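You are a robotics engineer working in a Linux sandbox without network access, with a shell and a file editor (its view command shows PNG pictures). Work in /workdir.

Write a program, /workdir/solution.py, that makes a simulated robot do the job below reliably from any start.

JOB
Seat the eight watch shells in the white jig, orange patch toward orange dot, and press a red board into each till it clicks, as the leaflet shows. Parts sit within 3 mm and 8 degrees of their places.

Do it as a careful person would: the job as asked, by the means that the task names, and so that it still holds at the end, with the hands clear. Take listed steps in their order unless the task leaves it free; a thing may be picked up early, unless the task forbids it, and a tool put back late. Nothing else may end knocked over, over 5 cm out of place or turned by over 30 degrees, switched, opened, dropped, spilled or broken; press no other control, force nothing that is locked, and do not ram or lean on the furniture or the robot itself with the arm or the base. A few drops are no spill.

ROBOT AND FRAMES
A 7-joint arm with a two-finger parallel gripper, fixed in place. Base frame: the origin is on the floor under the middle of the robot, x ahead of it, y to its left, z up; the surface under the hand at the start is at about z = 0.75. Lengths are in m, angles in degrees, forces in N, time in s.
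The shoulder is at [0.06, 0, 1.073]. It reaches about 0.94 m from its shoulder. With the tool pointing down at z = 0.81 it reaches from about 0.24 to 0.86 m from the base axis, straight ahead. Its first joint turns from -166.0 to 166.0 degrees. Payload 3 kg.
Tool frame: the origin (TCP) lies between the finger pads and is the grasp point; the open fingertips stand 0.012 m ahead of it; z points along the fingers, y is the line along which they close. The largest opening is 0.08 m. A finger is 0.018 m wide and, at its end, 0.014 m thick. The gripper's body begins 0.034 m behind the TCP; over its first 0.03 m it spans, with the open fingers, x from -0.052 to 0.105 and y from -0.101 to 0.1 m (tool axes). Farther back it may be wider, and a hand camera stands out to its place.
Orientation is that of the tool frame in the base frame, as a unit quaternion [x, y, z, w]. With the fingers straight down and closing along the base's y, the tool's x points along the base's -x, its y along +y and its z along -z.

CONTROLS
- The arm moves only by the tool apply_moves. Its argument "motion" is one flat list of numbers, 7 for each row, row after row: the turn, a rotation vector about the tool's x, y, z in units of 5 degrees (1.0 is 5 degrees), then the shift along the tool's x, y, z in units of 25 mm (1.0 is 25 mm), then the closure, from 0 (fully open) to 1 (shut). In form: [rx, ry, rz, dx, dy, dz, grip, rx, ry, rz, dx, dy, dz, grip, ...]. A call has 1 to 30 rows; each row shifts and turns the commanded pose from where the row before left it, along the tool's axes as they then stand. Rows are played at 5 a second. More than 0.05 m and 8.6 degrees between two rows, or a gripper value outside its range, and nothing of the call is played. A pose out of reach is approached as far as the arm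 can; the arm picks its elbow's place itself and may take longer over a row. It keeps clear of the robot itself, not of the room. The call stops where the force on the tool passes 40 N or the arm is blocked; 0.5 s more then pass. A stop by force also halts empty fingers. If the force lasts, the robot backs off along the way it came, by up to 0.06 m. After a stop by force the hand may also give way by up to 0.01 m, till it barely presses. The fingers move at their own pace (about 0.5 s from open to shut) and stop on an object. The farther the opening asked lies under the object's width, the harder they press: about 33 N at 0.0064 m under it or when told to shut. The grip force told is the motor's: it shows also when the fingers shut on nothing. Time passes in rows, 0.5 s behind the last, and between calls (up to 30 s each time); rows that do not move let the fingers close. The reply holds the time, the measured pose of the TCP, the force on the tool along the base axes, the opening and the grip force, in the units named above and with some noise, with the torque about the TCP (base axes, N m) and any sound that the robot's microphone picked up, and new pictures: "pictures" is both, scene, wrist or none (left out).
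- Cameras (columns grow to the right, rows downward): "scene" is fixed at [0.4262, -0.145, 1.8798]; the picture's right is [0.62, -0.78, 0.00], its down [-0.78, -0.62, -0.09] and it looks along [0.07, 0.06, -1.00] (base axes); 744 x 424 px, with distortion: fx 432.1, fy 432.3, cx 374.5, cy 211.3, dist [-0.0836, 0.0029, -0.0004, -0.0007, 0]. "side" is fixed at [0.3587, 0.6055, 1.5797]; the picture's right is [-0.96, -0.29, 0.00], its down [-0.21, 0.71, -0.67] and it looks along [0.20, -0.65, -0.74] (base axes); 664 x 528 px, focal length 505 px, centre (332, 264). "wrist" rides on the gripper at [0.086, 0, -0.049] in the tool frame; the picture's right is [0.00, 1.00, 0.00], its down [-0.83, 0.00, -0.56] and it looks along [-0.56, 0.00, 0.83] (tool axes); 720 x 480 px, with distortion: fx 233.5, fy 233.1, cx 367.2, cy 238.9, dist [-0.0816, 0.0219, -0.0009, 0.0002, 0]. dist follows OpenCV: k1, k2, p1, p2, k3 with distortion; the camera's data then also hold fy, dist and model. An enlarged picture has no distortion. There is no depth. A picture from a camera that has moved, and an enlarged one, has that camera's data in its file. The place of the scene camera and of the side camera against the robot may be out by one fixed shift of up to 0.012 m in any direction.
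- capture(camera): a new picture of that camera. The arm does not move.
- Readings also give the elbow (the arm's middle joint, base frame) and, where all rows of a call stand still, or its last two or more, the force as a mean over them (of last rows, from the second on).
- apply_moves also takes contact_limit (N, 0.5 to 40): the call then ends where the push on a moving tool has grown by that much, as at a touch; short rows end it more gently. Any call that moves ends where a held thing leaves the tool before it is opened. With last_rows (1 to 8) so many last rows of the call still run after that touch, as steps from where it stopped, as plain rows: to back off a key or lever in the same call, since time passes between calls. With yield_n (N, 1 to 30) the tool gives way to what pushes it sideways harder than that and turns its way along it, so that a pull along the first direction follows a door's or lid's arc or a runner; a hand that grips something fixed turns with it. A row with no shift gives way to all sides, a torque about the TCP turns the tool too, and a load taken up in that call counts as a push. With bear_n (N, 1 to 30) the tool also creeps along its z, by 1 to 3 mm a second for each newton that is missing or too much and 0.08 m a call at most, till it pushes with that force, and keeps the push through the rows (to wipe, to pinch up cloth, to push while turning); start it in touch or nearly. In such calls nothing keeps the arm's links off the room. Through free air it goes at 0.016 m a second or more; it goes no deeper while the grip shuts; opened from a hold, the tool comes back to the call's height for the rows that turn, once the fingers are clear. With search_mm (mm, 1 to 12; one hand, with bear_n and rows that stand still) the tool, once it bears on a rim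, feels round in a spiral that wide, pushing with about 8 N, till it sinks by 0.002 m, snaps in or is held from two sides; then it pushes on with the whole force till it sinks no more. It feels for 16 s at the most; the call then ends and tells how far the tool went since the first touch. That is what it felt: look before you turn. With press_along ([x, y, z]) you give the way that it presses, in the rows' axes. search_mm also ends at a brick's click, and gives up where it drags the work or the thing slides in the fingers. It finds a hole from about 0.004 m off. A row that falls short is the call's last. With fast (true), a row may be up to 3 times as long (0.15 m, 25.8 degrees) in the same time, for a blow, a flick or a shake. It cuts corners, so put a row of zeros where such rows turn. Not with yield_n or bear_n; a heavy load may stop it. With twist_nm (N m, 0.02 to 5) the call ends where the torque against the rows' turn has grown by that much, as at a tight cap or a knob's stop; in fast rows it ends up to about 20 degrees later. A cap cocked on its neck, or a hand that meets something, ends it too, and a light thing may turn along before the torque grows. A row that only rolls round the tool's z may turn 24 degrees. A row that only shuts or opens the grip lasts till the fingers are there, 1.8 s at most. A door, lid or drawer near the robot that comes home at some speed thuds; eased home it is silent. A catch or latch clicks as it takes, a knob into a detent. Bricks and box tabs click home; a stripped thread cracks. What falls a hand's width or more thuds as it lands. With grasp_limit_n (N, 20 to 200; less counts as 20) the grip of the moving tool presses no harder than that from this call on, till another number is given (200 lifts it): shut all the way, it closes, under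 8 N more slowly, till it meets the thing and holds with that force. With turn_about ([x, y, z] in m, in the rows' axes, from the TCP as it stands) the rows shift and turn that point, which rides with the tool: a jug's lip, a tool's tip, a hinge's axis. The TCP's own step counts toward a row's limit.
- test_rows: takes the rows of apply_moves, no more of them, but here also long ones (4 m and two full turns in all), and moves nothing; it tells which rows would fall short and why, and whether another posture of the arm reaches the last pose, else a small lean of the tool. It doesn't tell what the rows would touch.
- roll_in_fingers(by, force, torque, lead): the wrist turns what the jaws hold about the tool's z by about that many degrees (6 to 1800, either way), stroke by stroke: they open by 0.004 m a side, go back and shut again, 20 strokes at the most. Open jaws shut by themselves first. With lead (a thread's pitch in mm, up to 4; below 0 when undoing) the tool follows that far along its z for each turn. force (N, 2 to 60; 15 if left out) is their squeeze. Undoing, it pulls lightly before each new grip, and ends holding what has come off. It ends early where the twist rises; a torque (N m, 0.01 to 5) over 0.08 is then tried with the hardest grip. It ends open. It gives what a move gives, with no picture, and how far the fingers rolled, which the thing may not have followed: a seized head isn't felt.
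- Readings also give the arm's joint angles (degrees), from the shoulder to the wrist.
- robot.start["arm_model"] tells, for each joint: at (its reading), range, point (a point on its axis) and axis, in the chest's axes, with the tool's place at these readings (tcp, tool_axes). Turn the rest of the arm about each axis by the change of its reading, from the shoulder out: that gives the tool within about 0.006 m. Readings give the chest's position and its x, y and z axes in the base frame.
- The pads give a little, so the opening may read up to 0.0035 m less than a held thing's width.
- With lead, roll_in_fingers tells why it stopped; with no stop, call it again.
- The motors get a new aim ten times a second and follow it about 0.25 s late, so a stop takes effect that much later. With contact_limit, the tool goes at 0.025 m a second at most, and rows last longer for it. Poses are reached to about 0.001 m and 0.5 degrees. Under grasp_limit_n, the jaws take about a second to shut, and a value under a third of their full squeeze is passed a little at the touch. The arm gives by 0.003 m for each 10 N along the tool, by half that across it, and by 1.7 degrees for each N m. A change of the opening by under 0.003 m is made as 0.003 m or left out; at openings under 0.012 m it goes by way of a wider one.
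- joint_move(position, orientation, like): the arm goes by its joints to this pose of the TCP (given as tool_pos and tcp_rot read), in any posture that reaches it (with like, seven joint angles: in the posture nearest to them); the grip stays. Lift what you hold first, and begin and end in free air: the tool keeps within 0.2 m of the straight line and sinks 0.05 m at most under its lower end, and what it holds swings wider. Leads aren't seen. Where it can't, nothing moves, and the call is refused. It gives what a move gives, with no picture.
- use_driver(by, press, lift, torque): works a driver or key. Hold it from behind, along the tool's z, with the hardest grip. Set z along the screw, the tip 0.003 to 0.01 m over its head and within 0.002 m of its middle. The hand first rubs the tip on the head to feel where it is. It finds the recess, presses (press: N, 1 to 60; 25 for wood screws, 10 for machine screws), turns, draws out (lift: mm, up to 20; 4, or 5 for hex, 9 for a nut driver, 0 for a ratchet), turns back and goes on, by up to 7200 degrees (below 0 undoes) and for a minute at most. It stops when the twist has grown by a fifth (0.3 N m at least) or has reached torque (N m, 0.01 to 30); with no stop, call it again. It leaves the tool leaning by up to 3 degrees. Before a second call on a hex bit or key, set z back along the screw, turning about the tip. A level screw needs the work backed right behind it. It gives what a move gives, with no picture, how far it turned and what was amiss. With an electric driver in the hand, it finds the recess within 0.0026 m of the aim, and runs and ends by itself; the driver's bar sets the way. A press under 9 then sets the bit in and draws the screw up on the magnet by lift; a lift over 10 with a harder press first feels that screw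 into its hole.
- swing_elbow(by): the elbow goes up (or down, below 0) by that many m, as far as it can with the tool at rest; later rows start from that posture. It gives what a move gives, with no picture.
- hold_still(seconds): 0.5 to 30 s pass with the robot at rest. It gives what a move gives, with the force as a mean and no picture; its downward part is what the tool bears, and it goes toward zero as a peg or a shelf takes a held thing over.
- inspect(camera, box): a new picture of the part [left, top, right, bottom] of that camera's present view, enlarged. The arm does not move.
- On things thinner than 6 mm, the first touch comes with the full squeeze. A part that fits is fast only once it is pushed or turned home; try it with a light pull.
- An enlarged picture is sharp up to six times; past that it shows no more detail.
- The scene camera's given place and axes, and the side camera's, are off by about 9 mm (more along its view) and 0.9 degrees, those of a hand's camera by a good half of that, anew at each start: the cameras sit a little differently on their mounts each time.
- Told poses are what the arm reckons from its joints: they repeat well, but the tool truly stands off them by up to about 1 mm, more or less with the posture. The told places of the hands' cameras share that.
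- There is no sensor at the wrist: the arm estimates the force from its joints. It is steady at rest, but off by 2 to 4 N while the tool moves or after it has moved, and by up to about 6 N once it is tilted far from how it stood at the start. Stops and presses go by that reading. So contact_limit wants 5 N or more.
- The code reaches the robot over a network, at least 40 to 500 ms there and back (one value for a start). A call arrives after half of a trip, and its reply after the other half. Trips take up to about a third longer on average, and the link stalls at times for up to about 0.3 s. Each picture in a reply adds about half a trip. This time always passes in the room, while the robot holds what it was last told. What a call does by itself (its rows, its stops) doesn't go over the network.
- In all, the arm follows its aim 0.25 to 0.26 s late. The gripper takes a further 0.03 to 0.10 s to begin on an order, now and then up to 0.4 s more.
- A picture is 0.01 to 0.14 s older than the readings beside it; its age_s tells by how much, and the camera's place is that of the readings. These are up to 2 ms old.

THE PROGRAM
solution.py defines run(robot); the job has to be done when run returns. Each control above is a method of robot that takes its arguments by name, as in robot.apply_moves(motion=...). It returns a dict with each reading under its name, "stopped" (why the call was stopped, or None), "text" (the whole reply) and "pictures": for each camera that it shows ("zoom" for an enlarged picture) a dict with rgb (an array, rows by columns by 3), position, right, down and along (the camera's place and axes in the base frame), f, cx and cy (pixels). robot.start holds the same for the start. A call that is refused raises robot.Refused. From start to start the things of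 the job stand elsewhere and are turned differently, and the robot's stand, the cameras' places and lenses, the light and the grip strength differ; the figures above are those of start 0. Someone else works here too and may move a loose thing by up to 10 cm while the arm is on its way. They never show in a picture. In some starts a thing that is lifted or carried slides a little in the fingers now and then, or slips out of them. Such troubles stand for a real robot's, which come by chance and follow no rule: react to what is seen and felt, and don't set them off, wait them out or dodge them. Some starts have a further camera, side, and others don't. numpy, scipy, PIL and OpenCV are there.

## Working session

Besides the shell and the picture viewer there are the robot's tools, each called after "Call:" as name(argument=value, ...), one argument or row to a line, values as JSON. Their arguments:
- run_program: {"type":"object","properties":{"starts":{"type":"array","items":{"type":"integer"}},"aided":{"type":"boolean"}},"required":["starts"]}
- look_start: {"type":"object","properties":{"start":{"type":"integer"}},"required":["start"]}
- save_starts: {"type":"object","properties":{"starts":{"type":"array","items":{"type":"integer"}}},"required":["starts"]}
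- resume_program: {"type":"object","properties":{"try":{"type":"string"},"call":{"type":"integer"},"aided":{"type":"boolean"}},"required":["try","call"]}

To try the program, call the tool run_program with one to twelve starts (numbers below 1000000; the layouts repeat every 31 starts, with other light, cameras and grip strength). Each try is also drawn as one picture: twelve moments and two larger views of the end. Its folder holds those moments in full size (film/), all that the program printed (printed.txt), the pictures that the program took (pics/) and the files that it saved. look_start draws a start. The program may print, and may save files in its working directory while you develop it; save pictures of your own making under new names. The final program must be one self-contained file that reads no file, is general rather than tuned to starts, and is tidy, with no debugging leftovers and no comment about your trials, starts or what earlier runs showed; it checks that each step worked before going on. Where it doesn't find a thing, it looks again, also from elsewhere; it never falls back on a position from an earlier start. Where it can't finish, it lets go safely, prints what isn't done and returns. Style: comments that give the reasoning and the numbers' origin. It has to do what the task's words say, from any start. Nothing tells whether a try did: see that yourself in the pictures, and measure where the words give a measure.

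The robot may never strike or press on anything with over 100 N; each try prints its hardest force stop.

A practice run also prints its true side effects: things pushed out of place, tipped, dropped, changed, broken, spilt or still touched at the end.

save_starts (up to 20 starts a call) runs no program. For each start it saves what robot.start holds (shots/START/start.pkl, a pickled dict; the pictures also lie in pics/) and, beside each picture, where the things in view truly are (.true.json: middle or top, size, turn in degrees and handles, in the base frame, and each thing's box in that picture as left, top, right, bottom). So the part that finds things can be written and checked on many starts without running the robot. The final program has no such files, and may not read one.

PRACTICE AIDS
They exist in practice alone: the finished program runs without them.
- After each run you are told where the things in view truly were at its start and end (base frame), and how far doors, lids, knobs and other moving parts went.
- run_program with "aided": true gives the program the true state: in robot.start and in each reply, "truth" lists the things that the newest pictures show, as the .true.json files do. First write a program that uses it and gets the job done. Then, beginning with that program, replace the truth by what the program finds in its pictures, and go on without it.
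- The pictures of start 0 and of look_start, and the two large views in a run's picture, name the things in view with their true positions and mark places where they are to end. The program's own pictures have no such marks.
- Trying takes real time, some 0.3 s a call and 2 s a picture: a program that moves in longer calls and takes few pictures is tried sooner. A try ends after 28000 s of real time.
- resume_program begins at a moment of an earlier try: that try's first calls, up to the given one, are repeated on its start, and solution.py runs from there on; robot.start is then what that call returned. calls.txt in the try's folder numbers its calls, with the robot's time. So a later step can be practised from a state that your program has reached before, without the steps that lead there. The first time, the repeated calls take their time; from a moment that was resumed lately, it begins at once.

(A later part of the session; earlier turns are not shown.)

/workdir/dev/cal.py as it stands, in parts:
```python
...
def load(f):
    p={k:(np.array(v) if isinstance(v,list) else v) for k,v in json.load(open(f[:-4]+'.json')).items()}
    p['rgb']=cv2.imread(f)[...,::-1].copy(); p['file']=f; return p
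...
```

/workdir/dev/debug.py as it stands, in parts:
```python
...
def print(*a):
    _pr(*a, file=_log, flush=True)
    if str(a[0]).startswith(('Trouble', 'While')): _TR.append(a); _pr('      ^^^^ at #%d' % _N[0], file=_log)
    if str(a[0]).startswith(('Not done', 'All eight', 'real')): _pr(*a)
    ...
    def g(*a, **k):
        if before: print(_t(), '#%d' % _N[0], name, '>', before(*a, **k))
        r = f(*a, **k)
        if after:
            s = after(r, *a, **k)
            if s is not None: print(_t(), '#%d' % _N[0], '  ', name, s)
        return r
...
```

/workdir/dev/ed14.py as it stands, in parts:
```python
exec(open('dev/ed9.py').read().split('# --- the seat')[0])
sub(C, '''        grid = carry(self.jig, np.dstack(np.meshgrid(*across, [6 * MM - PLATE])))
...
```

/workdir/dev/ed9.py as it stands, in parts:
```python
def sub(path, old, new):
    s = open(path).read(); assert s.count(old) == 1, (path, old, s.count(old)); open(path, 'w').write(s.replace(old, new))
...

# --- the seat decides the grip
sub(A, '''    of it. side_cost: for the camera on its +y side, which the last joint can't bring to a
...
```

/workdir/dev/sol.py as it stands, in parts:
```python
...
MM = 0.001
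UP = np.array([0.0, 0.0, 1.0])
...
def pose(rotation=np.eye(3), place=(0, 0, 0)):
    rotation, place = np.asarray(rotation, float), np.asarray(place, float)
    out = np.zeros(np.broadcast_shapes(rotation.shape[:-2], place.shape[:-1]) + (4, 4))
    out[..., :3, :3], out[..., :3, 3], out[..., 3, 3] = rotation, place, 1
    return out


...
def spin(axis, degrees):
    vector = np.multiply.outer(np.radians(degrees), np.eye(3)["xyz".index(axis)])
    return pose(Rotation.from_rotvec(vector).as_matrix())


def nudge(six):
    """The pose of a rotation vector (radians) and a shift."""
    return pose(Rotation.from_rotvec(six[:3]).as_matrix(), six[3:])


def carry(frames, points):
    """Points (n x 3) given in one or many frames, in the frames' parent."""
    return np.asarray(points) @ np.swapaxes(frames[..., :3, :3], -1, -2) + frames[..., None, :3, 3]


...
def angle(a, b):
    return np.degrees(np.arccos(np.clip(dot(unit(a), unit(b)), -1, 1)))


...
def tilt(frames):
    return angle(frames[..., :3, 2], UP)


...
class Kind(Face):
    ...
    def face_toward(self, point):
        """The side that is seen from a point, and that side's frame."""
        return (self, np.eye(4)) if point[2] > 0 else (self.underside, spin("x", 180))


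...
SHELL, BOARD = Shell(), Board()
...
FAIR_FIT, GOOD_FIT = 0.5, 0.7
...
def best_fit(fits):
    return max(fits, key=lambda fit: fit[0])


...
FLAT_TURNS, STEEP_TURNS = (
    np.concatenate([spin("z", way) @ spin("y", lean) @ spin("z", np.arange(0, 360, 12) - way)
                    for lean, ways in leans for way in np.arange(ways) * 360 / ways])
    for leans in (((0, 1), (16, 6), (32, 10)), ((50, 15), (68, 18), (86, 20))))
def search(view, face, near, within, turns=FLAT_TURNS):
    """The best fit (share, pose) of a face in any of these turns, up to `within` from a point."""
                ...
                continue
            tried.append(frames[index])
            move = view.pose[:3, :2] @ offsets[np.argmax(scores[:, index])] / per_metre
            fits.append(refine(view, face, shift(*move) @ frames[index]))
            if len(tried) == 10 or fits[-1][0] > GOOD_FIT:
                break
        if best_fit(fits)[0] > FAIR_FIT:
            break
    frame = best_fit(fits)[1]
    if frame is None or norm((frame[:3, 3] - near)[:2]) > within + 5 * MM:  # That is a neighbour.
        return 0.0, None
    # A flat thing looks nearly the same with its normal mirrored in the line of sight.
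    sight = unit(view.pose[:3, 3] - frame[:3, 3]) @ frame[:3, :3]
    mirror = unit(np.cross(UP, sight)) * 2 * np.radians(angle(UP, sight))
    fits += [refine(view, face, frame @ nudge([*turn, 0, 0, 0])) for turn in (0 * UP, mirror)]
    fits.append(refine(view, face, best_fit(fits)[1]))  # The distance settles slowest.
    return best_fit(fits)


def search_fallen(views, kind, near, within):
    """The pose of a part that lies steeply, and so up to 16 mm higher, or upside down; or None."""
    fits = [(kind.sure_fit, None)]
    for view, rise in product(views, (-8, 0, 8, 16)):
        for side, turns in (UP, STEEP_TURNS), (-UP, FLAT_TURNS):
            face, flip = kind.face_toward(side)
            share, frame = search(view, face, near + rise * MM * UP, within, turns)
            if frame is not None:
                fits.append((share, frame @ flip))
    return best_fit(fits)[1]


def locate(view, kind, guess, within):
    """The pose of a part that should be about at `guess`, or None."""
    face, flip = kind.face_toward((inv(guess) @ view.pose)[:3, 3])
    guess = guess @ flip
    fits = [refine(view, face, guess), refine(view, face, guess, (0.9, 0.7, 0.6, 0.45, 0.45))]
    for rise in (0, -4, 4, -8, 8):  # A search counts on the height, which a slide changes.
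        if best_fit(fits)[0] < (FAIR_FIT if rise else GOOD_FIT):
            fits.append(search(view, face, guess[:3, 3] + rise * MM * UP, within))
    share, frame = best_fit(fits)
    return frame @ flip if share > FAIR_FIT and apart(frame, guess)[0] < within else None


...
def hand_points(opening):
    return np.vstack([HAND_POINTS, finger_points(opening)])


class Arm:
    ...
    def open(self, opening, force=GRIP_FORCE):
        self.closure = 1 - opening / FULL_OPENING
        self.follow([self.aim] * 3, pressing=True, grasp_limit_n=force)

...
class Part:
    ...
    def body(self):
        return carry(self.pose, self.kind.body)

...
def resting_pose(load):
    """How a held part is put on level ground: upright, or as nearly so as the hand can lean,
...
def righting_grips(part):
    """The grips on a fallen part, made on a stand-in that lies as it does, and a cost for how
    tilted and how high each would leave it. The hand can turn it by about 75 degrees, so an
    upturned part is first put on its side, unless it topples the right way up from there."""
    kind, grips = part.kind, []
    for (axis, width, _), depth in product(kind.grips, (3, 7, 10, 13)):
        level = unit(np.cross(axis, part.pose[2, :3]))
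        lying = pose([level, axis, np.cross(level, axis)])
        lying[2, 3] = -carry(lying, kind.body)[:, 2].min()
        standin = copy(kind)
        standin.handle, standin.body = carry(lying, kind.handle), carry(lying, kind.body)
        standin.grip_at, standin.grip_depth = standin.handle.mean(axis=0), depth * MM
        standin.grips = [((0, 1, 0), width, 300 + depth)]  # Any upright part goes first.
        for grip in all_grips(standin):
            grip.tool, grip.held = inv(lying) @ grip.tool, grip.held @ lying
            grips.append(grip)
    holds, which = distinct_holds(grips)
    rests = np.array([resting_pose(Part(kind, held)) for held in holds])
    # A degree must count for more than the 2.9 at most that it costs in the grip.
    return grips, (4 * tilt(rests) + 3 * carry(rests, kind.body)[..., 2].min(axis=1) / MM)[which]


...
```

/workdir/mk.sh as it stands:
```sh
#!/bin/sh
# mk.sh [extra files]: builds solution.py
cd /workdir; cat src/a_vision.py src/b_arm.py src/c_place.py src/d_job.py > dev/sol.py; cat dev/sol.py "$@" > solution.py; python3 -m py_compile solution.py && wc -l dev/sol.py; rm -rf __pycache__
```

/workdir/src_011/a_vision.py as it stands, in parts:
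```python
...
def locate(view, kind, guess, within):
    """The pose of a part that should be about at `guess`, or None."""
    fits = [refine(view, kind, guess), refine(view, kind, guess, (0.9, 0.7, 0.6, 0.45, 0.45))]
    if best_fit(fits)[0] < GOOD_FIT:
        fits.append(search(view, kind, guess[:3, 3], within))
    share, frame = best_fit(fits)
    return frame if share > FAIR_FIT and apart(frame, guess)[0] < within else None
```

Call:
run_program(
  starts=[5,6,7,8],
  aided=true,
)

```text
start 5: the program ran to its end; ended at 2486 s after 1023 calls; force stops 0; side effects: none; picture: runs/046_start5/film.png
truly, at the start (base frame, m): bare watch shell middle [0.643, 0.394, 0.759], turned -84.0 degrees; bare watch shell middle [0.641, 0.32, 0.759], turned -91.0 degrees; bare watch shell middle [0.699, 0.393, 0.759], turned 78.0 degrees; bare watch shell middle [0.697, 0.319, 0.759], turned -94.0 degrees; bare watch shell middle [0.755, 0.391, 0.759], turned -103.0 degrees; bare watch shell middle [0.753, 0.317, 0.759], turned 92.0 degrees; bare watch shell middle [0.811, 0.389, 0.759], turned -93.0 degrees; bare watch shell middle [0.809, 0.315, 0.759], turned -82.0 degrees; red watch board middle [0.611, -0.168, 0.767], turned -105.0 degrees; red watch board middle [0.528, -0.423, 0.762], turned -136.0 degrees; red watch board middle [0.502, 0.004, 0.761], turned 112.0 degrees; red watch board middle [0.66, -0.466, 0.763], turned -87.0 degrees; red watch board middle [0.674, -0.324, 0.767], turned 130.0 degrees; red watch board middle [0.702, -0.103, 0.765], turned 57.0 degrees; red watch board middle [0.84, -0.438, 0.761], turned 158.0 degrees; red watch board middle [0.746, -0.235, 0.762], turned 108.0 degrees
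truly, at the end (base frame, m): bare watch shell middle [0.464, -0.131, 0.755], turned -8.0 degrees; bare watch shell middle [0.491, -0.18, 0.755], turned 101.0 degrees; bare watch shell middle [0.699, 0.393, 0.759], turned 78.0 degrees; bare watch shell middle [0.456, -0.377, 0.755], turned -132.0 degrees; bare watch shell middle [0.755, 0.391, 0.759], turned -103.0 degrees; bare watch shell middle [0.576, 0.235, 0.755], turned 115.0 degrees; bare watch shell middle [0.811, 0.389, 0.759], turned -93.0 degrees; bare watch shell middle [0.809, 0.315, 0.759], turned -82.0 degrees; red watch board middle [0.499, 0.284, 0.761], turned -140.0 degrees; red watch board middle [0.501, 0.194, 0.761], turned -90.0 degrees; red watch board middle [0.462, 0.034, 0.761], turned -90.0 degrees; red watch board middle [0.442, -0.172, 0.761], turned -134.0 degrees; red watch board middle [0.476, 0.115, 0.761], turned 0.0 degrees; red watch board middle [0.693, -0.206, 0.761], turned -136.0 degrees; red watch board middle [0.84, -0.438, 0.761], turned 158.0 degrees; red watch board middle [0.408, -0.009, 0.761], turned -125.0 degrees
real 1508 cpu 235 troubles 1

start 6: the program ran to its end; ended at 2369 s after 988 calls; force stops 0; side effects: none; picture: runs/046_start6/film.png
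truly, at the start (base frame, m): bare watch shell middle [0.469, 0.48, 0.759], turned -98.0 degrees; bare watch shell middle [0.449, 0.409, 0.759], turned -105.0 degrees; bare watch shell middle [0.523, 0.465, 0.759], turned 64.0 degrees; bare watch shell middle [0.503, 0.393, 0.759], turned -108.0 degrees; bare watch shell middle [0.577, 0.45, 0.759], turned -117.0 degrees; bare watch shell middle [0.557, 0.378, 0.759], turned 78.0 degrees; bare watch shell middle [0.631, 0.434, 0.759], turned -107.0 degrees; bare watch shell middle [0.611, 0.363, 0.759], turned -96.0 degrees; red watch board middle [0.476, -0.093, 0.761], turned 173.0 degrees; red watch board middle [0.58, -0.42, 0.761], turned 79.0 degrees; red watch board middle [0.678, -0.274, 0.768], turned -129.0 degrees; red watch board middle [0.686, -0.373, 0.762], turned 143.0 degrees; red watch board middle [0.721, -0.024, 0.761], turned -158.0 degrees; red watch board middle [0.557, -0.133, 0.762], turned 63.0 degrees; red watch board middle [0.772, -0.419, 0.761], turned -90.0 degrees; red watch board middle [0.632, -0.094, 0.772], turned -120.0 degrees
truly, at the end (base frame, m): bare watch shell middle [0.469, 0.48, 0.759], turned -98.0 degrees; bare watch shell middle [0.449, 0.409, 0.759], turned -105.0 degrees; bare watch shell middle [0.451, -0.393, 0.755], turned 90.0 degrees; bare watch shell middle [0.503, 0.394, 0.759], turned -108.0 degrees; bare watch shell middle [0.478, 0.18, 0.755], turned -119.0 degrees; bare watch shell middle [0.483, -0.171, 0.755], turned -75.0 degrees; bare watch shell middle [0.35, 0.473, 0.755], turned -90.0 degrees; bare watch shell middle [0.503, 0.094, 0.755], turned -70.0 degrees; red watch board middle [0.475, -0.071, 0.761], turned 7.0 degrees; red watch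 board middle [0.571, 0.381, 0.765], turned -166.0 degrees; red watch board middle [0.666, 0.279, 0.761], turned 61.0 degrees; red watch board middle [0.417, 0.297, 0.761], turned -36.0 degrees; red watch board middle [0.647, 0.225, 0.761], turned 88.0 degrees; red watch board middle [0.531, 0.27, 0.761], turned 20.0 degrees; red watch board middle [0.507, 0.18, 0.77], turned -56.0 degrees; red watch board middle [0.619, -0.188, 0.773], turned -139.0 degrees
real 1528 cpu 269 troubles 0

start 7: the program ran to its end; ended at 2998 s after 1173 calls; force stops 1, the hardest at 46 N; side effects: none; picture: runs/046_start7/film.png
truly, at the start (base frame, m): bare watch shell middle [0.484, 0.579, 0.759], turned -97.0 degrees; bare watch shell middle [0.465, 0.507, 0.759], turned -104.0 degrees; bare watch shell middle [0.538, 0.564, 0.759], turned 65.0 degrees; bare watch shell middle [0.519, 0.493, 0.759], turned -107.0 degrees; bare watch shell middle [0.592, 0.55, 0.759], turned -116.0 degrees; bare watch shell middle [0.574, 0.479, 0.759], turned 79.0 degrees; bare watch shell middle [0.647, 0.536, 0.759], turned -106.0 degrees; bare watch shell middle [0.628, 0.464, 0.759], turned -95.0 degrees; red watch board middle [0.492, -0.028, 0.761], turned -43.0 degrees; red watch board middle [0.822, -0.214, 0.761], turned 91.0 degrees; red watch board middle [0.827, -0.125, 0.761], turned -100.0 degrees; red watch board middle [0.759, 0.07, 0.761], turned 68.0 degrees; red watch board middle [0.514, -0.221, 0.768], turned -39.0 degrees; red watch board middle [0.742, -0.079, 0.762], turned -109.0 degrees; red watch board middle [0.718, 0.176, 0.761], turned 61.0 degrees; red watch board middle [0.635, -0.119, 0.765], turned -173.0 degrees
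truly, at the end (base frame, m): bare watch shell middle [0.484, 0.579, 0.759], turned -97.0 degrees; bare watch shell middle [0.464, 0.509, 0.759], turned -105.0 degrees; bare watch shell middle [0.538, 0.564, 0.759], turned 65.0 degrees; bare watch shell middle [0.402, 0.435, 0.755], turned -96.0 degrees; bare watch shell middle [0.578, -0.128, 0.759], turned -5.0 degrees; bare watch shell middle [0.513, -0.107, 0.777], turned -4.0 degrees; bare watch shell middle [0.549, 0.353, 0.755], turned -90.0 degrees; bare watch shell middle [0.429, 0.014, 0.755], turned -147.0 degrees; red watch board middle [0.484, 0.465, 0.765], turned -59.0 degrees; red watch board middle [0.576, -0.033, 0.762], turned -76.0 degrees; red watch board middle [0.827, -0.125, 0.761], turned -100.0 degrees; red watch board middle [0.558, 0.353, 0.77], turned 104.0 degrees; red watch board middle [0.543, -0.108, 0.765], turned -93.0 degrees; red watch board middle [0.488, 0.352, 0.761], turned 129.0 degrees; red watch board middle [0.462, 0.106, 0.761], turned -90.0 degrees; red watch board middle [0.462, 0.225, 0.761], turned -90.0 degrees
real 1856 cpu 351 troubles 6

start 8: the program ran to its end; ended at 3284 s after 1428 calls; force stops 0; side effects: none; picture: runs/046_start8/film.png
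truly, at the start (base frame, m): bare watch shell middle [0.55, 0.358, 0.759], turned -81.0 degrees; bare watch shell middle [0.553, 0.284, 0.759], turned -88.0 degrees; bare watch shell middle [0.606, 0.36, 0.759], turned 81.0 degrees; bare watch shell middle [0.609, 0.286, 0.759], turned -90.0 degrees; bare watch shell middle [0.662, 0.362, 0.759], turned -99.0 degrees; bare watch shell middle [0.665, 0.288, 0.759], turned 96.0 degrees; bare watch shell middle [0.718, 0.364, 0.759], turned -89.0 degrees; bare watch shell middle [0.721, 0.29, 0.759], turned -78.0 degrees; red watch board middle [0.693, -0.094, 0.772], turned 7.0 degrees; red watch board middle [0.727, -0.163, 0.761], turned -106.0 degrees; red watch board middle [0.636, -0.02, 0.774], turned -4.0 degrees; red watch board middle [0.639, -0.25, 0.773], turned 154.0 degrees; red watch board middle [0.698, -0.406, 0.762], turned 105.0 degrees; red watch board middle [0.893, -0.271, 0.761], turned 153.0 degrees; red watch board middle [0.543, -0.135, 0.761], turned 38.0 degrees; red watch board middle [0.781, -0.035, 0.761], turned -91.0 degrees
truly, at the end (base frame, m): bare watch shell middle [0.552, 0.362, 0.759], turned -76.0 degrees; bare watch shell middle [0.553, 0.291, 0.759], turned -90.0 degrees; bare watch shell middle [0.495, -0.229, 0.755], turned 44.0 degrees; bare watch shell middle [0.609, 0.286, 0.759], turned -90.0 degrees; bare watch shell middle [0.591, 0.365, 0.759], turned 128.0 degrees; bare watch shell middle [0.525, 0.327, 0.763], turned 98.0 degrees; bare watch shell middle [0.605, -0.273, 0.759], turned -100.0 degrees; bare watch shell middle [0.421, 0.413, 0.755], turned -45.0 degrees; red watch board middle [0.539, 0.131, 0.761], turned -51.0 degrees; red watch board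 middle [0.727, 0.108, 0.76], turned 166.0 degrees; red watch board middle [0.484, -0.3, 0.761], turned 100.0 degrees; red watch board middle [0.554, 0.258, 0.769], turned -96.0 degrees; red watch board middle [0.52, 0.003, 0.761], turned -45.0 degrees; red watch board middle [0.893, -0.271, 0.761], turned 153.0 degrees; red watch board middle [0.519, 0.281, 0.775], turned -103.0 degrees; red watch board middle [0.56, 0.202, 0.767], turned 137.0 degrees
real 2230 cpu 500 troubles 5
```

```bash
cd /workdir && cat > dev/fl.sh <<'EOF'
#!/bin/sh
for d in "$@"; do echo "=== $d"; grep -E "TRUTH|GRIPPED|Trouble|While|WORK|look_at .*(None|tilt ([4-9][0-9]|1[0-9][0-9])\.)|set_aside \[.*tilt ([4-9][0-9]|1[0-9][0-9])\.|SURVEY|force" $d/log.txt | sed 's/blue .*parts//; s/bare watch //; s/red watch //; s/survey SURVEY  Counter/SURVEY/; s/rest \[[^]]*\] yaw [-0-9.]*/rest/; s/  */ /g' | awk '{k=$3 $4 substr($6,1,5) substr($7,1,4)} !(/look_at/ && k==last) {print} {last=k}' | cut -c1-170; done
EOF
chmod +x dev/fl.sh; dev/fl.sh runs/046_*
```

```text
=== runs/046_start5
 121.0 #59 SURVEY({'board': 8, 'shell': 8})
@@ TRUTH board [0.517, -0.175, 0.768] 50.0 101
@@ ======== WORK at #218
 555.0 #240 look_at board near [ 0.531 -0.192 0.756]: [ 521.8 -187.7 762.4] yaw 50.7 tilt 101.6 share 0.85
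 634.2 #274 SURVEY({'board': 8, 'shell': 8})
 699.4 #301 follow stopped=stopped in row 10: the force on the tool changed by as much as was asked; the commanded pose now lies on the row's line, as far along as the to
 699.4 #301 feel left [ 0.6 -0.3 1.4] F [-1.2, 0.4, 1.1] stopped in row 10: the force on the tool changed by as much as was asked; the commanded pose now lies on the row'
@@ 701.3 #302 GRIPPED fallen board [ 522.3 -188.2 763.4] yaw 51.0 tilt 101.3 pitch -12 roll -3 w 2.3 rest tilt 28.0
@@ ======== WORK DONE 16
@@ TRUTH board [0.551, 0.086, 0.764] -88.0 155
@@ ======== WORK at #448
1107.9 #473 look_at board near [0.54 0.091 0.772]: [542.6 96.5 771.3] yaw -87.1 tilt 154.4 share 0.92
1157.5 #496 SURVEY({'board': 8, 'shell': 8})
1197.4 #508 look_at board near [0.543 0.096 0.768]: [542.4 96.4 771.1] yaw -87.0 tilt 154.2 share 0.91
@@ 1292.0 #530 GRIPPED fallen board [542.4 96.8 771.3] yaw -87.0 tilt 155.1 pitch -18 roll -1 w 15.9 rest tilt 71.1
@@ ======== WORK DONE 16
@@ TRUTH shell [0.582, -0.181, 0.756] -110.0 176
@@ TRUTH board [0.566, 0.317, 0.77] -64.0 47
@@ TRUTH board [0.6, 0.169, 0.752] -132.0 155
@@ ======== WORK at #667
1691.2 #697 look_at board near [0.601 0.179 0.756]: [601.5 182.2 758.9] yaw -131.4 tilt 155.1 share 0.92
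1704.9 #699 look_at board near [0.58 0.325 0.756]: [575. 327.6 764.7] yaw -64.2 tilt 46.9 share 0.79
1749.6 #715 look_at shell near [ 0.581 -0.179 0.756]: [ 582.5 -181.1 760.6] yaw 70.3 tilt 177.4 share 0.94
1785.2 #734 SURVEY({'board': 8, 'shell': 8})
@@ 1933.4 #798 GRIPPED fallen board [574.9 327.8 764.5] yaw -64.0 tilt 46.4 pitch 6 roll -17 w 2.9 rest tilt 0.0
@@ 1980.1 #818 GRIPPED fallen board [601.5 182.9 758.3] yaw -131.8 tilt 155.1 pitch 0 roll -9 w 16.0 rest tilt 89.1
2002.6 #826 follow stopped=stopped in row 12: the force on the tool changed by as much as was asked; the commanded pose now lies on the row's line, as far along as the to
2002.6 #826 feel left [-0.3 0.2 1.9] F [-1.1, -2.0, 3.8] stopped in row 12: the force on the tool changed by as much as was asked; the commanded pose now lies on the row'
2043.0 #842 look_at board near [0.389 0.081 0.758]: [395.9 96.2 758.8] yaw 80.0 tilt 155.6 share 0.94
2043.0 #842 set_aside [395.9 96.2 758.8] yaw 80.0 tilt 155.6
@@ 2076.2 #850 GRIPPED fallen board [396. 96.8 758.5] yaw 79.9 tilt 155.5 pitch 48 roll -0 w 16.1 rest tilt 77.5
2131.6 #874 follow stopped=stopped in row 11: the force on the tool changed by as much as was asked; the commanded pose now lies on the row's line, as far along as the to
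2131.6 #874 feel left [1.8 2.8 2.9] F [-0.3, -0.3, 3.3] stopped in row 11: the force on the tool changed by as much as was asked; the commanded pose now lies on the row's
Trouble the hand touched something on its way to the shell
2217.0 #914 look_at shell near [ 0.583 -0.179 0.756]: [ 582.4 -181.1 760.7] yaw 70.2 tilt 177.6 share 0.93
2250.3 #932 SURVEY({'board': 8, 'shell': 8})
@@ 2300.7 #949 GRIPPED fallen shell [ 582.3 -181.6 760. ] yaw 70.6 tilt 176.6 pitch -0 roll 1 w 32.0 rest tilt 116.8
2349.4 #970 look_at shell near [ 0.473 -0.358 0.757]: [ 471.6 -338.8 758.8] yaw 90.7 tilt 177.2 share 0.88
2349.4 #970 set_aside [ 471.6 -338.8 758.8] yaw 90.7 tilt 177.2
@@ 2370.0 #976 GRIPPED fallen shell [ 472. -339.1 759. ] yaw 91.1 tilt 177.8 pitch 48 roll 0 w 31.9 rest tilt 99.8
2425.2 #1000 look_at shell near [ 0.473 -0.358 0.757]: [ 489.7 -342.8 759.5] yaw 43.3 tilt 179.3 share 0.94
2425.2 #1000 set_aside [ 489.7 -342.8 759.5] yaw 43.3 tilt 179.3
@@ 2453.8 #1007 GRIPPED fallen shell [ 489.8 -342.5 758.9] yaw 43.3 tilt 178.7 pitch 48 roll -1 w 31.7 rest tilt 100.8
@@ ======== WORK DONE 16
=== runs/046_start6
 107.8 #55 look_at shell near [ 0.639 -0.132 0.756]: None share 0.54
 145.5 #66 look_at shell near [ 0.603 -0.112 0.756]: None share 0.70
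 179.6 #82 SURVEY({'board': 8, 'shell': 8})
@@ TRUTH shell [0.681, 0.321, 0.767] 132.0 147
@@ TRUTH board [0.479, 0.26, 0.751] -121.0 156
@@ ======== WORK at #232
 606.0 #257 look_at board near [0.478 0.272 0.756]: [479.4 274.2 759.2] yaw -121.3 tilt 156.5 share 0.93
 687.4 #291 look_at shell near [0.688 0.334 0.756]: [683.7 321. 771. ] yaw -48.5 tilt 145.7 share 0.82
 687.4 #291 SURVEY({'board': 8, 'shell': 8})
@@ 749.4 #316 GRIPPED fallen board [478.8 274.6 759.1] yaw -121.2 tilt 155.8 pitch -0 roll -0 w 16.4 rest tilt 89.8
 804.8 #339 look_at board near [0.47 0.194 0.757]: [456.2 206.1 759.1] yaw 138.7 tilt 156.1 share 0.92
 804.8 #339 set_aside [456.2 206.1 759.1] yaw 138.7 tilt 156.1
 830.6 #344 follow stopped=stopped in row 11: the force on the tool changed by as much as was asked; the commanded pose now lies on the row's line, as far along as the to
 830.6 #344 feel left [0.1 0.7 0.9] F [-2.5, -0.1, 5.1] stopped in row 11: the force on the tool changed by as much as was asked; the commanded pose now lies on the row's
@@ 832.2 #345 GRIPPED fallen board [456.5 206.3 758.6] yaw 138.9 tilt 155.6 pitch 0 roll 0 w 16.4 rest tilt 89.6
 849.0 #352 follow stopped=stopped in row 12: the force on the tool changed by as much as was asked; the commanded pose now lies on the row's line, as far along as the to
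 849.0 #352 feel left [-0. 0.1 1.8] F [0.1, 0.3, 5.0] stopped in row 12: the force on the tool changed by as much as was asked; the commanded pose now lies on the row's l
 883.8 #366 look_at board near [0.47 0.174 0.758]: [455.8 185.1 759.1] yaw 137.8 tilt 155.9 share 0.93
 883.8 #366 set_aside [455.8 185.1 759.1] yaw 137.8 tilt 155.9
@@ 910.2 #372 GRIPPED fallen board [456.1 185.4 758.8] yaw 137.7 tilt 155.5 pitch 0 roll 0 w 16.4 rest tilt 89.5
 960.8 #392 look_at board near [0.47 0.154 0.758]: [458.8 165.8 759.6] yaw 138.8 tilt 155.4 share 0.94
 960.8 #392 set_aside [458.8 165.8 759.6] yaw 138.8 tilt 155.4
@@ 995.6 #399 GRIPPED fallen board [457.8 166.1 758.3] yaw 138.8 tilt 155.3 pitch 48 roll 0 w 16.2 rest tilt 77.3
1074.5 #432 look_at shell near [0.684 0.321 0.756]: [683.3 320.8 771. ] yaw 131.6 tilt 146.1 share 0.89
@@ 1174.9 #467 GRIPPED fallen shell [683.5 320.9 770.8] yaw -48.5 tilt 146.0 pitch -16 roll -24 w 32.0 rest tilt 68.8
@@ ======== WORK DONE 16
@@ ======== WORK at #603
1553.9 #639 look_at shell near [ 0.605 -0.114 0.756]: None share 0.38
1578.5 #656 SURVEY({'board': 8, 'shell': 7})
1703.3 #716 look_at shell near [ 0.603 -0.114 0.756]: None share 0.46
1733.2 #737 SURVEY({'board': 8, 'shell': 8})
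@@ ======== WORK DONE 16
@@ ======== WORK at #861
2096.0 #899 look_at shell near [0.474 0.068 0.756]: [472.6 67.7 760.4] yaw 30.1 tilt 179.7 share 1.00
2134.8 #910 look_at shell near [ 0.601 -0.114 0.756]: None share 0.39
2167.7 #920 look_at shell near [ 0.571 -0.142 0.756]: None share 0.47
2229.0 #942 look_at board near [ 0.567 -0.154 0.756]: [ 581.6 -161.5 766.5] yaw 123.9 tilt 101.7 share 0.89
2229.0 #942 SURVEY({'board': 8, 'shell': 8})
@@ 2271.3 #949 GRIPPED fallen board [ 585.5 -160.5 764.2] yaw 121.5 tilt 106.2 pitch -18 roll 4 w 3.1 rest tilt 27.2
@@ 2325.7 #970 GRIPPED fallen shell [471.9 66.2 758.5] yaw 30.3 tilt 178.8 pitch -12 roll 0 w 31.9 rest tilt 106.9
@@ ======== WORK DONE 16
=== runs/046_start7
 126.6 #61 SURVEY({'board': 8, 'shell': 8})
@@ TRUTH board [0.403, 0.124, 0.751] 125.0 156
@@ TRUTH board [0.557, -0.001, 0.759] 72.0 139
@@ TRUTH board [0.661, 0.001, 0.77] 125.0 86
@@ ======== WORK at #174
 452.6 #193 look_at board near [ 0.564 -0.013 0.756]: [562.1 -14.7 761.9] yaw 72.5 tilt 139.3 share 0.94
 489.5 #203 look_at board near [ 0.668 -0.009 0.756]: [654.5 -9.4 780.4] yaw 124.8 tilt 85.3 share 0.81
 547.5 #218 look_at board near [0.414 0.122 0.756]: [415.5 118.5 759.6] yaw 125.3 tilt 156.6 share 0.94
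 595.1 #234 look_at shell near [ 0.6 -0.013 0.756]: None share 0.47
 632.0 #244 look_at shell near [0.672 0.001 0.756]: None share 0.47
 674.2 #257 SURVEY({'board': 8, 'shell': 8})
 731.0 #272 look_at board near [ 0.655 -0.009 0.759]: [654.8 -10.2 780.4] yaw 125.1 tilt 85.9 share 0.78
@@ 841.6 #297 GRIPPED fallen board [654.2 -9.1 779.9] yaw 124.9 tilt 85.2 pitch 40 roll -18 w 2.6 rest tilt 22.1
 922.4 #325 look_at board near [ 0.562 -0.015 0.755]: [561.9 -15.5 761.4] yaw 72.5 tilt 139.2 share 0.93
@@ 1071.7 #363 GRIPPED fallen board [561.8 -15.4 761.3] yaw 72.6 tilt 139.3 pitch -0 roll -7 w 16.1 rest tilt 73.8
@@ 1120.5 #382 GRIPPED fallen board [415.9 119.3 759.2] yaw 125.4 tilt 155.5 pitch 6 roll 0 w 16.1 rest tilt 95.5
1138.4 #389 follow stopped=stopped in row 10: the force on the tool changed by as much as was asked; the commanded pose now lies on the row's line, as far along as the to
1138.4 #389 feel left [0.9 0.5 6.4] F [0.0, -1.0, -0.1] stopped in row 10: the force on the tool changed by as much as was asked; the commanded pose now lies on the row's
1180.0 #404 look_at board near [0.411 0.093 0.763]: [411.1 106.8 759.3] yaw 90.5 tilt 155.5 share 0.93
1180.0 #404 set_aside [411.1 106.8 759.3] yaw 90.5 tilt 155.5
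@@ 1209.7 #411 GRIPPED fallen board [411.2 107.2 759.1] yaw 90.3 tilt 155.3 pitch 48 roll 0 w 16.1 rest tilt 77.3
@@ ======== WORK DONE 16
Trouble (upsetting) stopped in row 29: the held thing left the tool; the commanded pose is now the measured one
1379.0 #490 SURVEY({'board': 8, 'shell': 8})
Trouble (upsetting) stopped in row 16: the held thing left the tool; the commanded pose is now the measured one
1496.6 #546 SURVEY({'board': 8, 'shell': 8})
1591.0 #585 follow stopped=stopped in row 5: the force on the tool changed by as much as was asked; the commanded pose now lies on the row's line, as far along as the too
1591.0 #585 feel left [ 1.6 0.9 15.8] F [0.9, -1.1, 1.3] stopped in row 5: the force on the tool changed by as much as was asked; the commanded pose now lies on the row's
Trouble (upsetting) the hand touched something on its way to the board
1704.9 #639 SURVEY({'board': 8, 'shell': 8})
Trouble (upsetting) the fingers didn't get hold of the board
1835.4 #698 SURVEY({'board': 8, 'shell': 8})
@@ ======== WORK at #732
2037.8 #778 SURVEY({'board': 8, 'shell': 8})
@@ ======== WORK DONE 16
Trouble (upsetting) stopped in row 12: the held thing left the tool; the commanded pose is now the measured one
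2316.4 #907 SURVEY({'board': 8, 'shell': 8})
2433.4 #948 follow stopped=stopped in row 2: the force on the tool passed its limit at 46 N (the readings are from after the stop); the commanded pose is now the measured
Trouble (upsetting) stopped in row 2: the force on the tool passed its limit at 46 N (the readings are from after the stop); the commanded pose is now the measured one
2553.9 #999 look_at shell near [ 0.539 -0.145 0.756]: None share 1.00
2598.3 #1017 SURVEY({'board': 8, 'shell': 7})
@@ TRUTH shell [0.513, -0.107, 0.777] -4.0 90
@@ ======== WORK at #1066
2819.3 #1107 look_at shell near [ 0.537 -0.143 0.756]: None share 0.99
2856.6 #1118 SURVEY({'board': 8, 'shell': 6})
2947.5 #1156 look_at shell near [ 0.537 -0.141 0.756]: None share 0.98
2988.3 #1170 SURVEY({'board': 8, 'shell': 6})
@@ ======== WORK DONE 14
@@ TRUTH shell [0.513, -0.107, 0.777] -4.0 90
=== runs/046_start8
 113.8 #57 look_at shell near [0.656 0.215 0.756]: None share 0.46
 143.3 #74 SURVEY({'board': 8, 'shell': 8})
Trouble (upsetting) stopped in row 3: the held thing left the tool; the commanded pose is now the measured one
 586.6 #306 look_at shell near [0.778 0.215 0.756]: [768.2 221.5 763.4] yaw -85.9 tilt 43.6 share 0.99
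 592.9 #308 SURVEY({'board': 8, 'shell': 8})
@@ TRUTH shell [0.768, 0.218, 0.766] -86.0 44
@@ ======== WORK at #310
 662.0 #351 look_at shell near [0.776 0.221 0.756]: [768.2 221.6 763.5] yaw -86.1 tilt 43.6 share 1.00
 687.4 #362 look_at shell near [0.652 0.215 0.756]: None share 0.46
 711.8 #370 SURVEY({'board': 8, 'shell': 8})
@@ 769.9 #398 GRIPPED fallen shell [767.5 220.9 763.3] yaw -86.1 tilt 43.7 pitch 6 roll -0 w 32.2 rest tilt 0.0
@@ ======== WORK DONE 16
Trouble (upsetting) the arm doesn't get to its place
1102.1 #548 look_at shell near [0.652 0.215 0.756]: None share 0.45
1129.2 #563 SURVEY({'board': 7, 'shell': 7})
@@ TRUTH board [0.727, 0.108, 0.76] 166.0 138
@@ TRUTH board [0.633, 0.077, 0.766] -13.0 163
@@ ======== WORK at #629
1350.0 #657 look_at board near [0.63 0.069 0.772]: [621.9 73.2 775.4] yaw -13.5 tilt 163.4 share 0.93
1428.7 #688 look_at shell near [0.654 0.207 0.756]: None share 0.44
1456.3 #700 SURVEY({'shell': 8, 'board': 7})
@@ 1511.1 #725 GRIPPED fallen board [620.5 73. 774.6] yaw -14.0 tilt 164.0 pitch -18 roll 0 w 16.3 rest tilt 80.0
1573.8 #748 look_at board near [0.46 0.073 0.756]: [458.6 94.2 759.1] yaw 95.2 tilt 156.2 share 0.93
1573.8 #748 set_aside [458.6 94.2 759.1] yaw 95.2 tilt 156.2
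@@ 1599.7 #754 GRIPPED fallen board [458. 93.9 758.5] yaw 95.4 tilt 155.3 pitch 42 roll -1 w 15.9 rest tilt 83.3
1643.5 #777 look_at board near [0.581 0.473 0.757]: [566.4 486.9 758.7] yaw 138.8 tilt 156.0 share 0.92
1643.5 #777 set_aside [566.4 486.9 758.7] yaw 138.8 tilt 156.0
@@ 1668.7 #784 GRIPPED fallen board [566.8 486.6 758.8] yaw 138.5 tilt 155.7 pitch -0 roll -0 w 16.4 rest tilt 89.7
1723.9 #808 look_at board near [0.58 0.473 0.757]: [593.3 462.2 759. ] yaw -43.9 tilt 156.4 share 0.93
1723.9 #808 set_aside [593.3 462.2 759. ] yaw -43.9 tilt 156.4
@@ 1758.2 #817 GRIPPED fallen board [591.7 462.8 758. ] yaw -43.8 tilt 155.9 pitch -6 roll 8 w 16.0 rest tilt 83.9
1779.4 #825 follow stopped=stopped in row 13: the force on the tool changed by as much as was asked; the commanded pose now lies on the row's line, as far along as the to
1779.4 #825 feel left [0.2 0.4 3.9] F [-0.6, -0.9, -1.0] stopped in row 13: the force on the tool changed by as much as was asked; the commanded pose now lies on the row'
1810.4 #839 look_at board near [0.581 0.474 0.76 ]: [565.5 486.8 758.7] yaw 139.9 tilt 156.1 share 0.93
1810.4 #839 set_aside [565.5 486.8 758.7] yaw 139.9 tilt 156.1
@@ 1835.8 #845 GRIPPED fallen board [565.2 486.3 758.8] yaw 140.0 tilt 155.1 pitch 48 roll 0 w 16.3 rest tilt 77.1
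1928.9 #893 look_at board near [0.733 0.113 0.772]: [739.9 115.2 762.3] yaw 166.1 tilt 138.5 share 0.95
1984.8 #911 look_at shell near [0.656 0.215 0.756]: None share 0.47
2011.6 #924 SURVEY({'board': 8, 'shell': 8})
2030.7 #931 look_at board near [0.74 0.115 0.755]: [744.4 113.8 756.8] yaw 166.0 tilt 41.0 share 0.65
Trouble the board is no longer where it was
2102.9 #971 SURVEY({'shell': 8, 'board': 7})
@@ ======== WORK DONE 15
@@ TRUTH board [0.727, 0.108, 0.76] 166.0 138
2274.8 #1039 look_at board near [0.597 0.469 0.76 ]: None share 0.84
Trouble (upsetting) the board isn't where it was let go
2342.9 #1063 look_at board near [ 0.524 -0.271 0.756]: [ 523.9 -263.5 765.9] yaw 177.3 tilt 93.7 share 0.88
2429.7 #1099 look_at shell near [ 0.649 -0.02 0.772]: None share 0.74
2451.5 #1103 SURVEY({'shell': 8, 'board': 7})
Trouble (upsetting) stopped in row 5: the held thing left the tool; the commanded pose is now the measured one
2547.4 #1144 look_at board near [ 0.522 -0.271 0.756]: [ 523.5 -262.9 765.6] yaw 177.3 tilt 94.3 share 0.74
2582.1 #1157 look_at board near [0.731 0.113 0.772]: [740.4 114.7 763.5] yaw 166.3 tilt 137.9 share 0.93
2656.6 #1188 look_at shell near [0.654 0.215 0.756]: None share 0.51
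2701.8 #1207 SURVEY({'board': 8, 'shell': 8})
@@ TRUTH board [0.727, 0.108, 0.76] 166.0 138
@@ TRUTH board [0.514, -0.274, 0.771] 177.0 94
@@ ======== WORK at #1239
2826.5 #1257 look_at board near [ 0.524 -0.271 0.756]: [ 524. -263.4 766.1] yaw 177.3 tilt 93.6 share 0.86
2893.3 #1287 SURVEY({'shell': 8, 'board': 7})
3013.4 #1338 look_at board near [ 0.524 -0.263 0.757]: [ 523.8 -263.4 766. ] yaw 177.3 tilt 93.6 share 0.86
@@ 3168.6 #1369 GRIPPED fallen board [ 524. -263.6 765.9] yaw 177.4 tilt 93.8 pitch 40 roll 15 w 3.0 rest tilt 29.2
3278.3 #1426 SURVEY({'shell': 8, 'board': 7})
@@ ======== WORK DONE 15
@@ TRUTH board [0.727, 0.108, 0.76] 166.0 138
```

```bash
cd /workdir && grep -B12 -A3 "passed its limit" runs/046_start7/log.txt | head -17 | cut -c1-330; sed -n 944,950p runs/046_start7/readings.txt | cut -c1-200; grep -B6 "doesn't get to" runs/046_start8/log.txt | cut -c1-220;  grep -B8 "isn't where it was let" runs/046_start8/log.txt | cut -c1-220
```

```text
@@ UPSET shell [ 517.5 -105.7  817.4] yaw 106.7 tilt 96.7 xz -0.99
2372.3 #926    look_again board: [704.1 -84.1 752.9] yaw -133.9 tilt 10.7 share 0.82 | vs guess [ 0.1 -0.4 -0.1] yaw -0.1 tilt 0.2
2377.4 #928    feel left [0.  0.1 0.3] F [1.0, 0.2, 1.1] 
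2382.0 #930    feel left [-0.3 -0.2 -0.9] F [1.3, 1.2, -1.5] 
2383.4 #931    pick held [28.1  0.8 24.4] yaw -81.1 tilt 18.4 w 2.7 joints [-33.2, 38.0, 23.0, 110.8, -7.0, 31.5, -153.9]
2383.4 #932    look_again board: [704.  -83.5 784.2] yaw -133.7 tilt 10.4 share 0.86 | vs guess [-0.7 -0.2 -0.4] yaw 0.2 tilt 0.8
@@ UPSET board [504.8 385.8 825.5] yaw -143.2 tilt 90.1 xz -0.11
2414.1 #940    look_again board: [472.5 -58.3 750.7] yaw -91.8 tilt 0.3 share 0.83 | vs guess [-0.1  0.4 -0.6] yaw -0.2 tilt 0.4
2419.2 #942    feel left [ 0.   0.1 -0.4] F [0.1, -0.5, 1.1] 
2423.4 #944    feel left [-0.3 -0.6 -0.3] F [1.1, -0.9, -1.2] 
2424.8 #945    pick held [26.9  0.1 21. ] yaw 6.0 tilt 12.0 w 16.3 joints [6.1, 14.9, -15.4, 147.4, -22.7, 24.9, 97.0]
2424.8 #946    look_again board: [471.1 -58.4 784.8] yaw -93.1 tilt 6.9 share 0.72 | vs guess [-0.6  0.5  1. ] yaw -1.1 tilt 3.7
2433.4 #948    follow stopped=stopped in row 2: the force on the tool passed its limit at 46 N (the readings are from after the stop); the commanded pose is now the measured one heard=None F [0.2, -0.9, 3.3] at [0.5194, -0.1095, 0.8061] j [-32.3, 46.1, 2.7, 101.8, 37.3, 94.9, 20.7]
Trouble (upsetting) stopped in row 2: the force on the tool passed its limit at 46 N (the readings are from after the stop); the commanded pose is now the measured one
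      ^^^^ at #948
2435.1 #950    look_again board: [513.9 -86.1 859.1] yaw -127.9 tilt 85.8 share 0.83 | vs guess [ 0.6  0.2 -0.3] yaw 0.1 tilt 0.3
2435.1 #950 set_aside > ASIDE
944 apply_moves 7 [0.4722, -0.0858, 0.7843] [0.669, 0.733, -0.12, 0.028] [1.1, -0.9, -1.2] 0.0163 19.5 [6.0, 18.7, -15.4, 146.7, -23.1, 21.8, 97.9] None
945 apply_moves 3 [0.4727, -0.0857, 0.8049] [0.669, 0.733, -0.12, 0.028] [0.3, -1.1, -0.4] 0.0163 19.3 [6.1, 14.9, -15.4, 147.4, -22.7, 24.9, 97.0] None
946 inspect 0 None None None None None None None
947 apply_moves 29 [0.5186, -0.1091, 0.8057] [0.472, 0.668, 0.339, -0.465] [1.2, 1.8, 20.3] 0.0163 19.7 [-32.1, 45.7, 2.5, 102.5, 37.4, 94.2, 20.7] None
948 apply_moves 2 [0.5194, -0.1095, 0.8061] [0.468, 0.666, 0.341, -0.47] [0.2, -0.9, 3.3] 0.0163 19.1 [-32.3, 46.1, 2.7, 101.8, 37.3, 94.9, 20.7] stopped in row 2: the force on the tool passed its lim
949 apply_moves 4 [0.5187, -0.1093, 0.8351] [0.469, 0.667, 0.339, -0.469] [-0.2, -1.3, -3.5] 0.0163 18.9 [-32.4, 42.2, 2.6, 103.8, 37.4, 96.5, 22.0] None
950 inspect 0 None None None None None None None
@@ UPSET board [725.3 151.3 852.5] yaw 160.8 tilt 95.5 xz -0.99
 968.8 #480    look_again board: [789.8 -27.9 750.2] yaw -91.1 tilt 0.2 share 0.85 | vs guess [ 0.3  0.9 -0.7] yaw -0.3 tilt 0.7
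 973.1 #482    feel left [0.1 0.2 0.4] F [-1.3, 1.6, 0.8] 
 976.7 #484    feel left [0.1 0.3 0. ] F [-1.3, 0.8, -2.6] 
 977.9 #485    pick held [26.9  0.1 21. ] yaw 6.0 tilt 12.0 w 15.9 joints [11.3, 48.9, -16.7, 92.5, 11.7, 27.5, 53.5]
 977.9 #486    look_again board: [790.2 -26.2 784.3] yaw -90.5 tilt 1.6 share 0.82 | vs guess [ 1.4  9.3 -1.4] yaw -23.4 tilt 6.6
Trouble (upsetting) the arm doesn't get to its place
@@ UPSET shell [552.4 145.8 853.1] yaw -50.6 tilt 104.8 xz 0.97
2231.8 #1020    look_again board: [591.6 466.1 750.2] yaw -46.7 tilt 0.1 share 0.81 | vs guess [ 0.2 -0.  -0.1] yaw 0.0 tilt 0.2
2236.2 #1022    feel left [ 1.1 -0.3  0.1] F [-2.6, 0.4, 0.4] 
2239.3 #1024    follow stopped=stopped in row 6: the held thing left the tool; the commanded pose is now the measured one heard=None F [-2.5, 0.2, -1.9] at [0.6108, 0.4465, 0.7805] j [50.7, 52.1, -11.8, 84.8, -3.6, 45.1,
2239.3 #1024    feel left [ 0.1  0.1 -3.1] F [-2.5, 0.2, -1.9] stopped in row 6: the held thing left the tool; the commanded pose is now the measured one
2243.9 #1027    release [596.8 469.5 759.6] yaw -58.7 tilt 0.1
2243.9 #1028    look_again board: None share 0.22 | vs guess 
2274.8 #1039    look_at board near [0.597 0.469 0.76 ]: None share 0.84
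Trouble (upsetting) the board isn't where it was let go
```

```bash
cd /workdir && cat > dev/ed15.py <<'EOF'
exec(open('dev/ed9.py').read().split('# --- the seat')[0])
s = open(A).read(); i, j = s.index('def search_fallen'), s.index('def locate')
open(A, 'w').write(s[:i] + '''def fallen_fits(views, kind, near, within):
    """The sure fits of a part that lies upside down, or steeply and so up to 16 mm higher."""
    for view, rise, (side, turns) in product(views, (-8, 0, 8, 16), ((UP, STEEP_TURNS), (-UP, FLAT_TURNS))):
        face, flip = kind.face_toward(side)
        share, frame = search(view, face, near + rise * MM * UP, within, turns)
        if share > kind.sure_fit:
            yield share, frame @ flip


''' + s[j:])
sub(D, '''        frame = best_fit(fits)[1]
        return search_fallen(views, kind, point, 0.025) if frame is None else frame
''', '''        if best_fit(fits)[0] < GOOD_FIT:
            fits += fallen_fits(views, kind, point, 0.025)
        return best_fit(fits)[1]
''')
sub(C, '''    # A degree must count for more than the 2.9 at most that it costs in the grip.
    return grips, (4 * tilt(rests)''', '''    # A degree must count for well over the 2.9 at most that it costs in the grip.
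    return grips, (8 * tilt(rests)''')
EOF
python3 dev/ed15.py; ./mk.sh
echo "look_at shares under 0.7 in normal runs:"; grep -h "look_at" runs/03[3-7]_*/log.txt runs/04[02]_*/log.txt | awk '{s=$NF; n++; if (s<0.7 && $0 !~ /None/) k++; if ($0 ~ /None/) m++} END {print k, "fair,", m, "none of", n}'
cat > dev/rg3.py <<'EOF'
import sys, time; sys.path.insert(0, '/workdir/dev')
from sol import *
rng = np.random.default_rng(int(sys.argv[1])); out = []
if sys.argv[1] == '1':
  for i in range(150):
    R = spin('y', rng.uniform(85, 135)) @ nudge([*rng.normal(0, 0.15, 3), 0, 0, 0])
    out.append(len(righting_grips(Part(BOARD, R))[0]))
  print(sorted(out)[:10])
else:
  import pickle, glob
  for f in sorted(glob.glob('runs/04[56]*/survey*.pkl')):
    for n, P, nest in pickle.load(open(f, 'rb'))['parts']:
      if n == 'board' and 154 < tilt(P) < 158:
        for k in range(3):
          p = Part(BOARD, P @ nudge([*rng.normal(0, 0.008, 3), 0, 0, 0])); p.pose[2, 3] -= p.body[:, 2].min() + rng.uniform(0, 1) * MM
          gs, c = righting_grips(p); c = c + [g.cost for g in gs]
          low = np.array([carry(p.pose @ g.tool, hand_points(g.opening))[:, 2].min() for g in gs]); c[low < -1.5 * MM] = np.inf
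          print([('%.0f p%.0f t%.0f low%.1f' % (c[i], 90 - angle((p.pose @ gs[i].tool)[:3, 0], UP), tilt(resting_pose(Part(BOARD, gs[i].held))), low[i] / MM)) for i in np.argsort(c)[:3]])
EOF
(OMP_NUM_THREADS=1 python3 dev/rg3.py 1 > /tmp/o1.txt & OMP_NUM_THREADS=1 python3 dev/rg3.py 2 > /tmp/o2.txt; wait); cat /tmp/o1.txt; head -14 /tmp/o2.txt
```

```text
1688 dev/sol.py
look_at shares under 0.7 in normal runs:
 fair, 25 none of 748
[64, 65, 66, 66, 67, 67, 68, 68, 69, 69]
['937 p-18 t72 low0.0', '941 p-18 t72 low4.0', '944 p-18 t72 low7.0']
['931 p-18 t71 low0.1', '935 p-18 t71 low4.1', '938 p-18 t71 low7.1']
['937 p-18 t72 low-0.2', '941 p-18 t72 low3.8', '944 p-18 t72 low6.8']
['941 p-18 t73 low-0.6', '945 p-18 t73 low3.2', '948 p-18 t73 low6.2']
['940 p-18 t73 low-0.4', '944 p-18 t73 low3.5', '947 p-18 t73 low6.5']
['937 p-18 t72 low-0.9', '941 p-18 t72 low3.1', '944 p-18 t72 low6.1']
['935 p-18 t72 low-0.6', '939 p-18 t72 low3.4', '942 p-18 t72 low6.4']
['943 p-18 t73 low-1.0', '947 p-18 t73 low2.7', '950 p-18 t73 low5.7']
['936 p-18 t72 low-0.7', '940 p-18 t72 low3.3', '943 p-18 t72 low6.3']
['924 p-18 t70 low-1.0', '928 p-18 t70 low3.0', '931 p-18 t70 low6.0']
['920 p-18 t70 low-0.8', '924 p-18 t70 low3.2', '927 p-18 t70 low6.2']
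['923 p-18 t70 low-0.7', '927 p-18 t70 low3.2', '930 p-18 t70 low6.2']
['924 p-18 t71 low0.5', '928 p-18 t71 low4.5', '931 p-18 t71 low7.5']
['925 p-18 t71 low-0.4', '929 p-18 t71 low3.6', '932 p-18 t71 low6.6']
```

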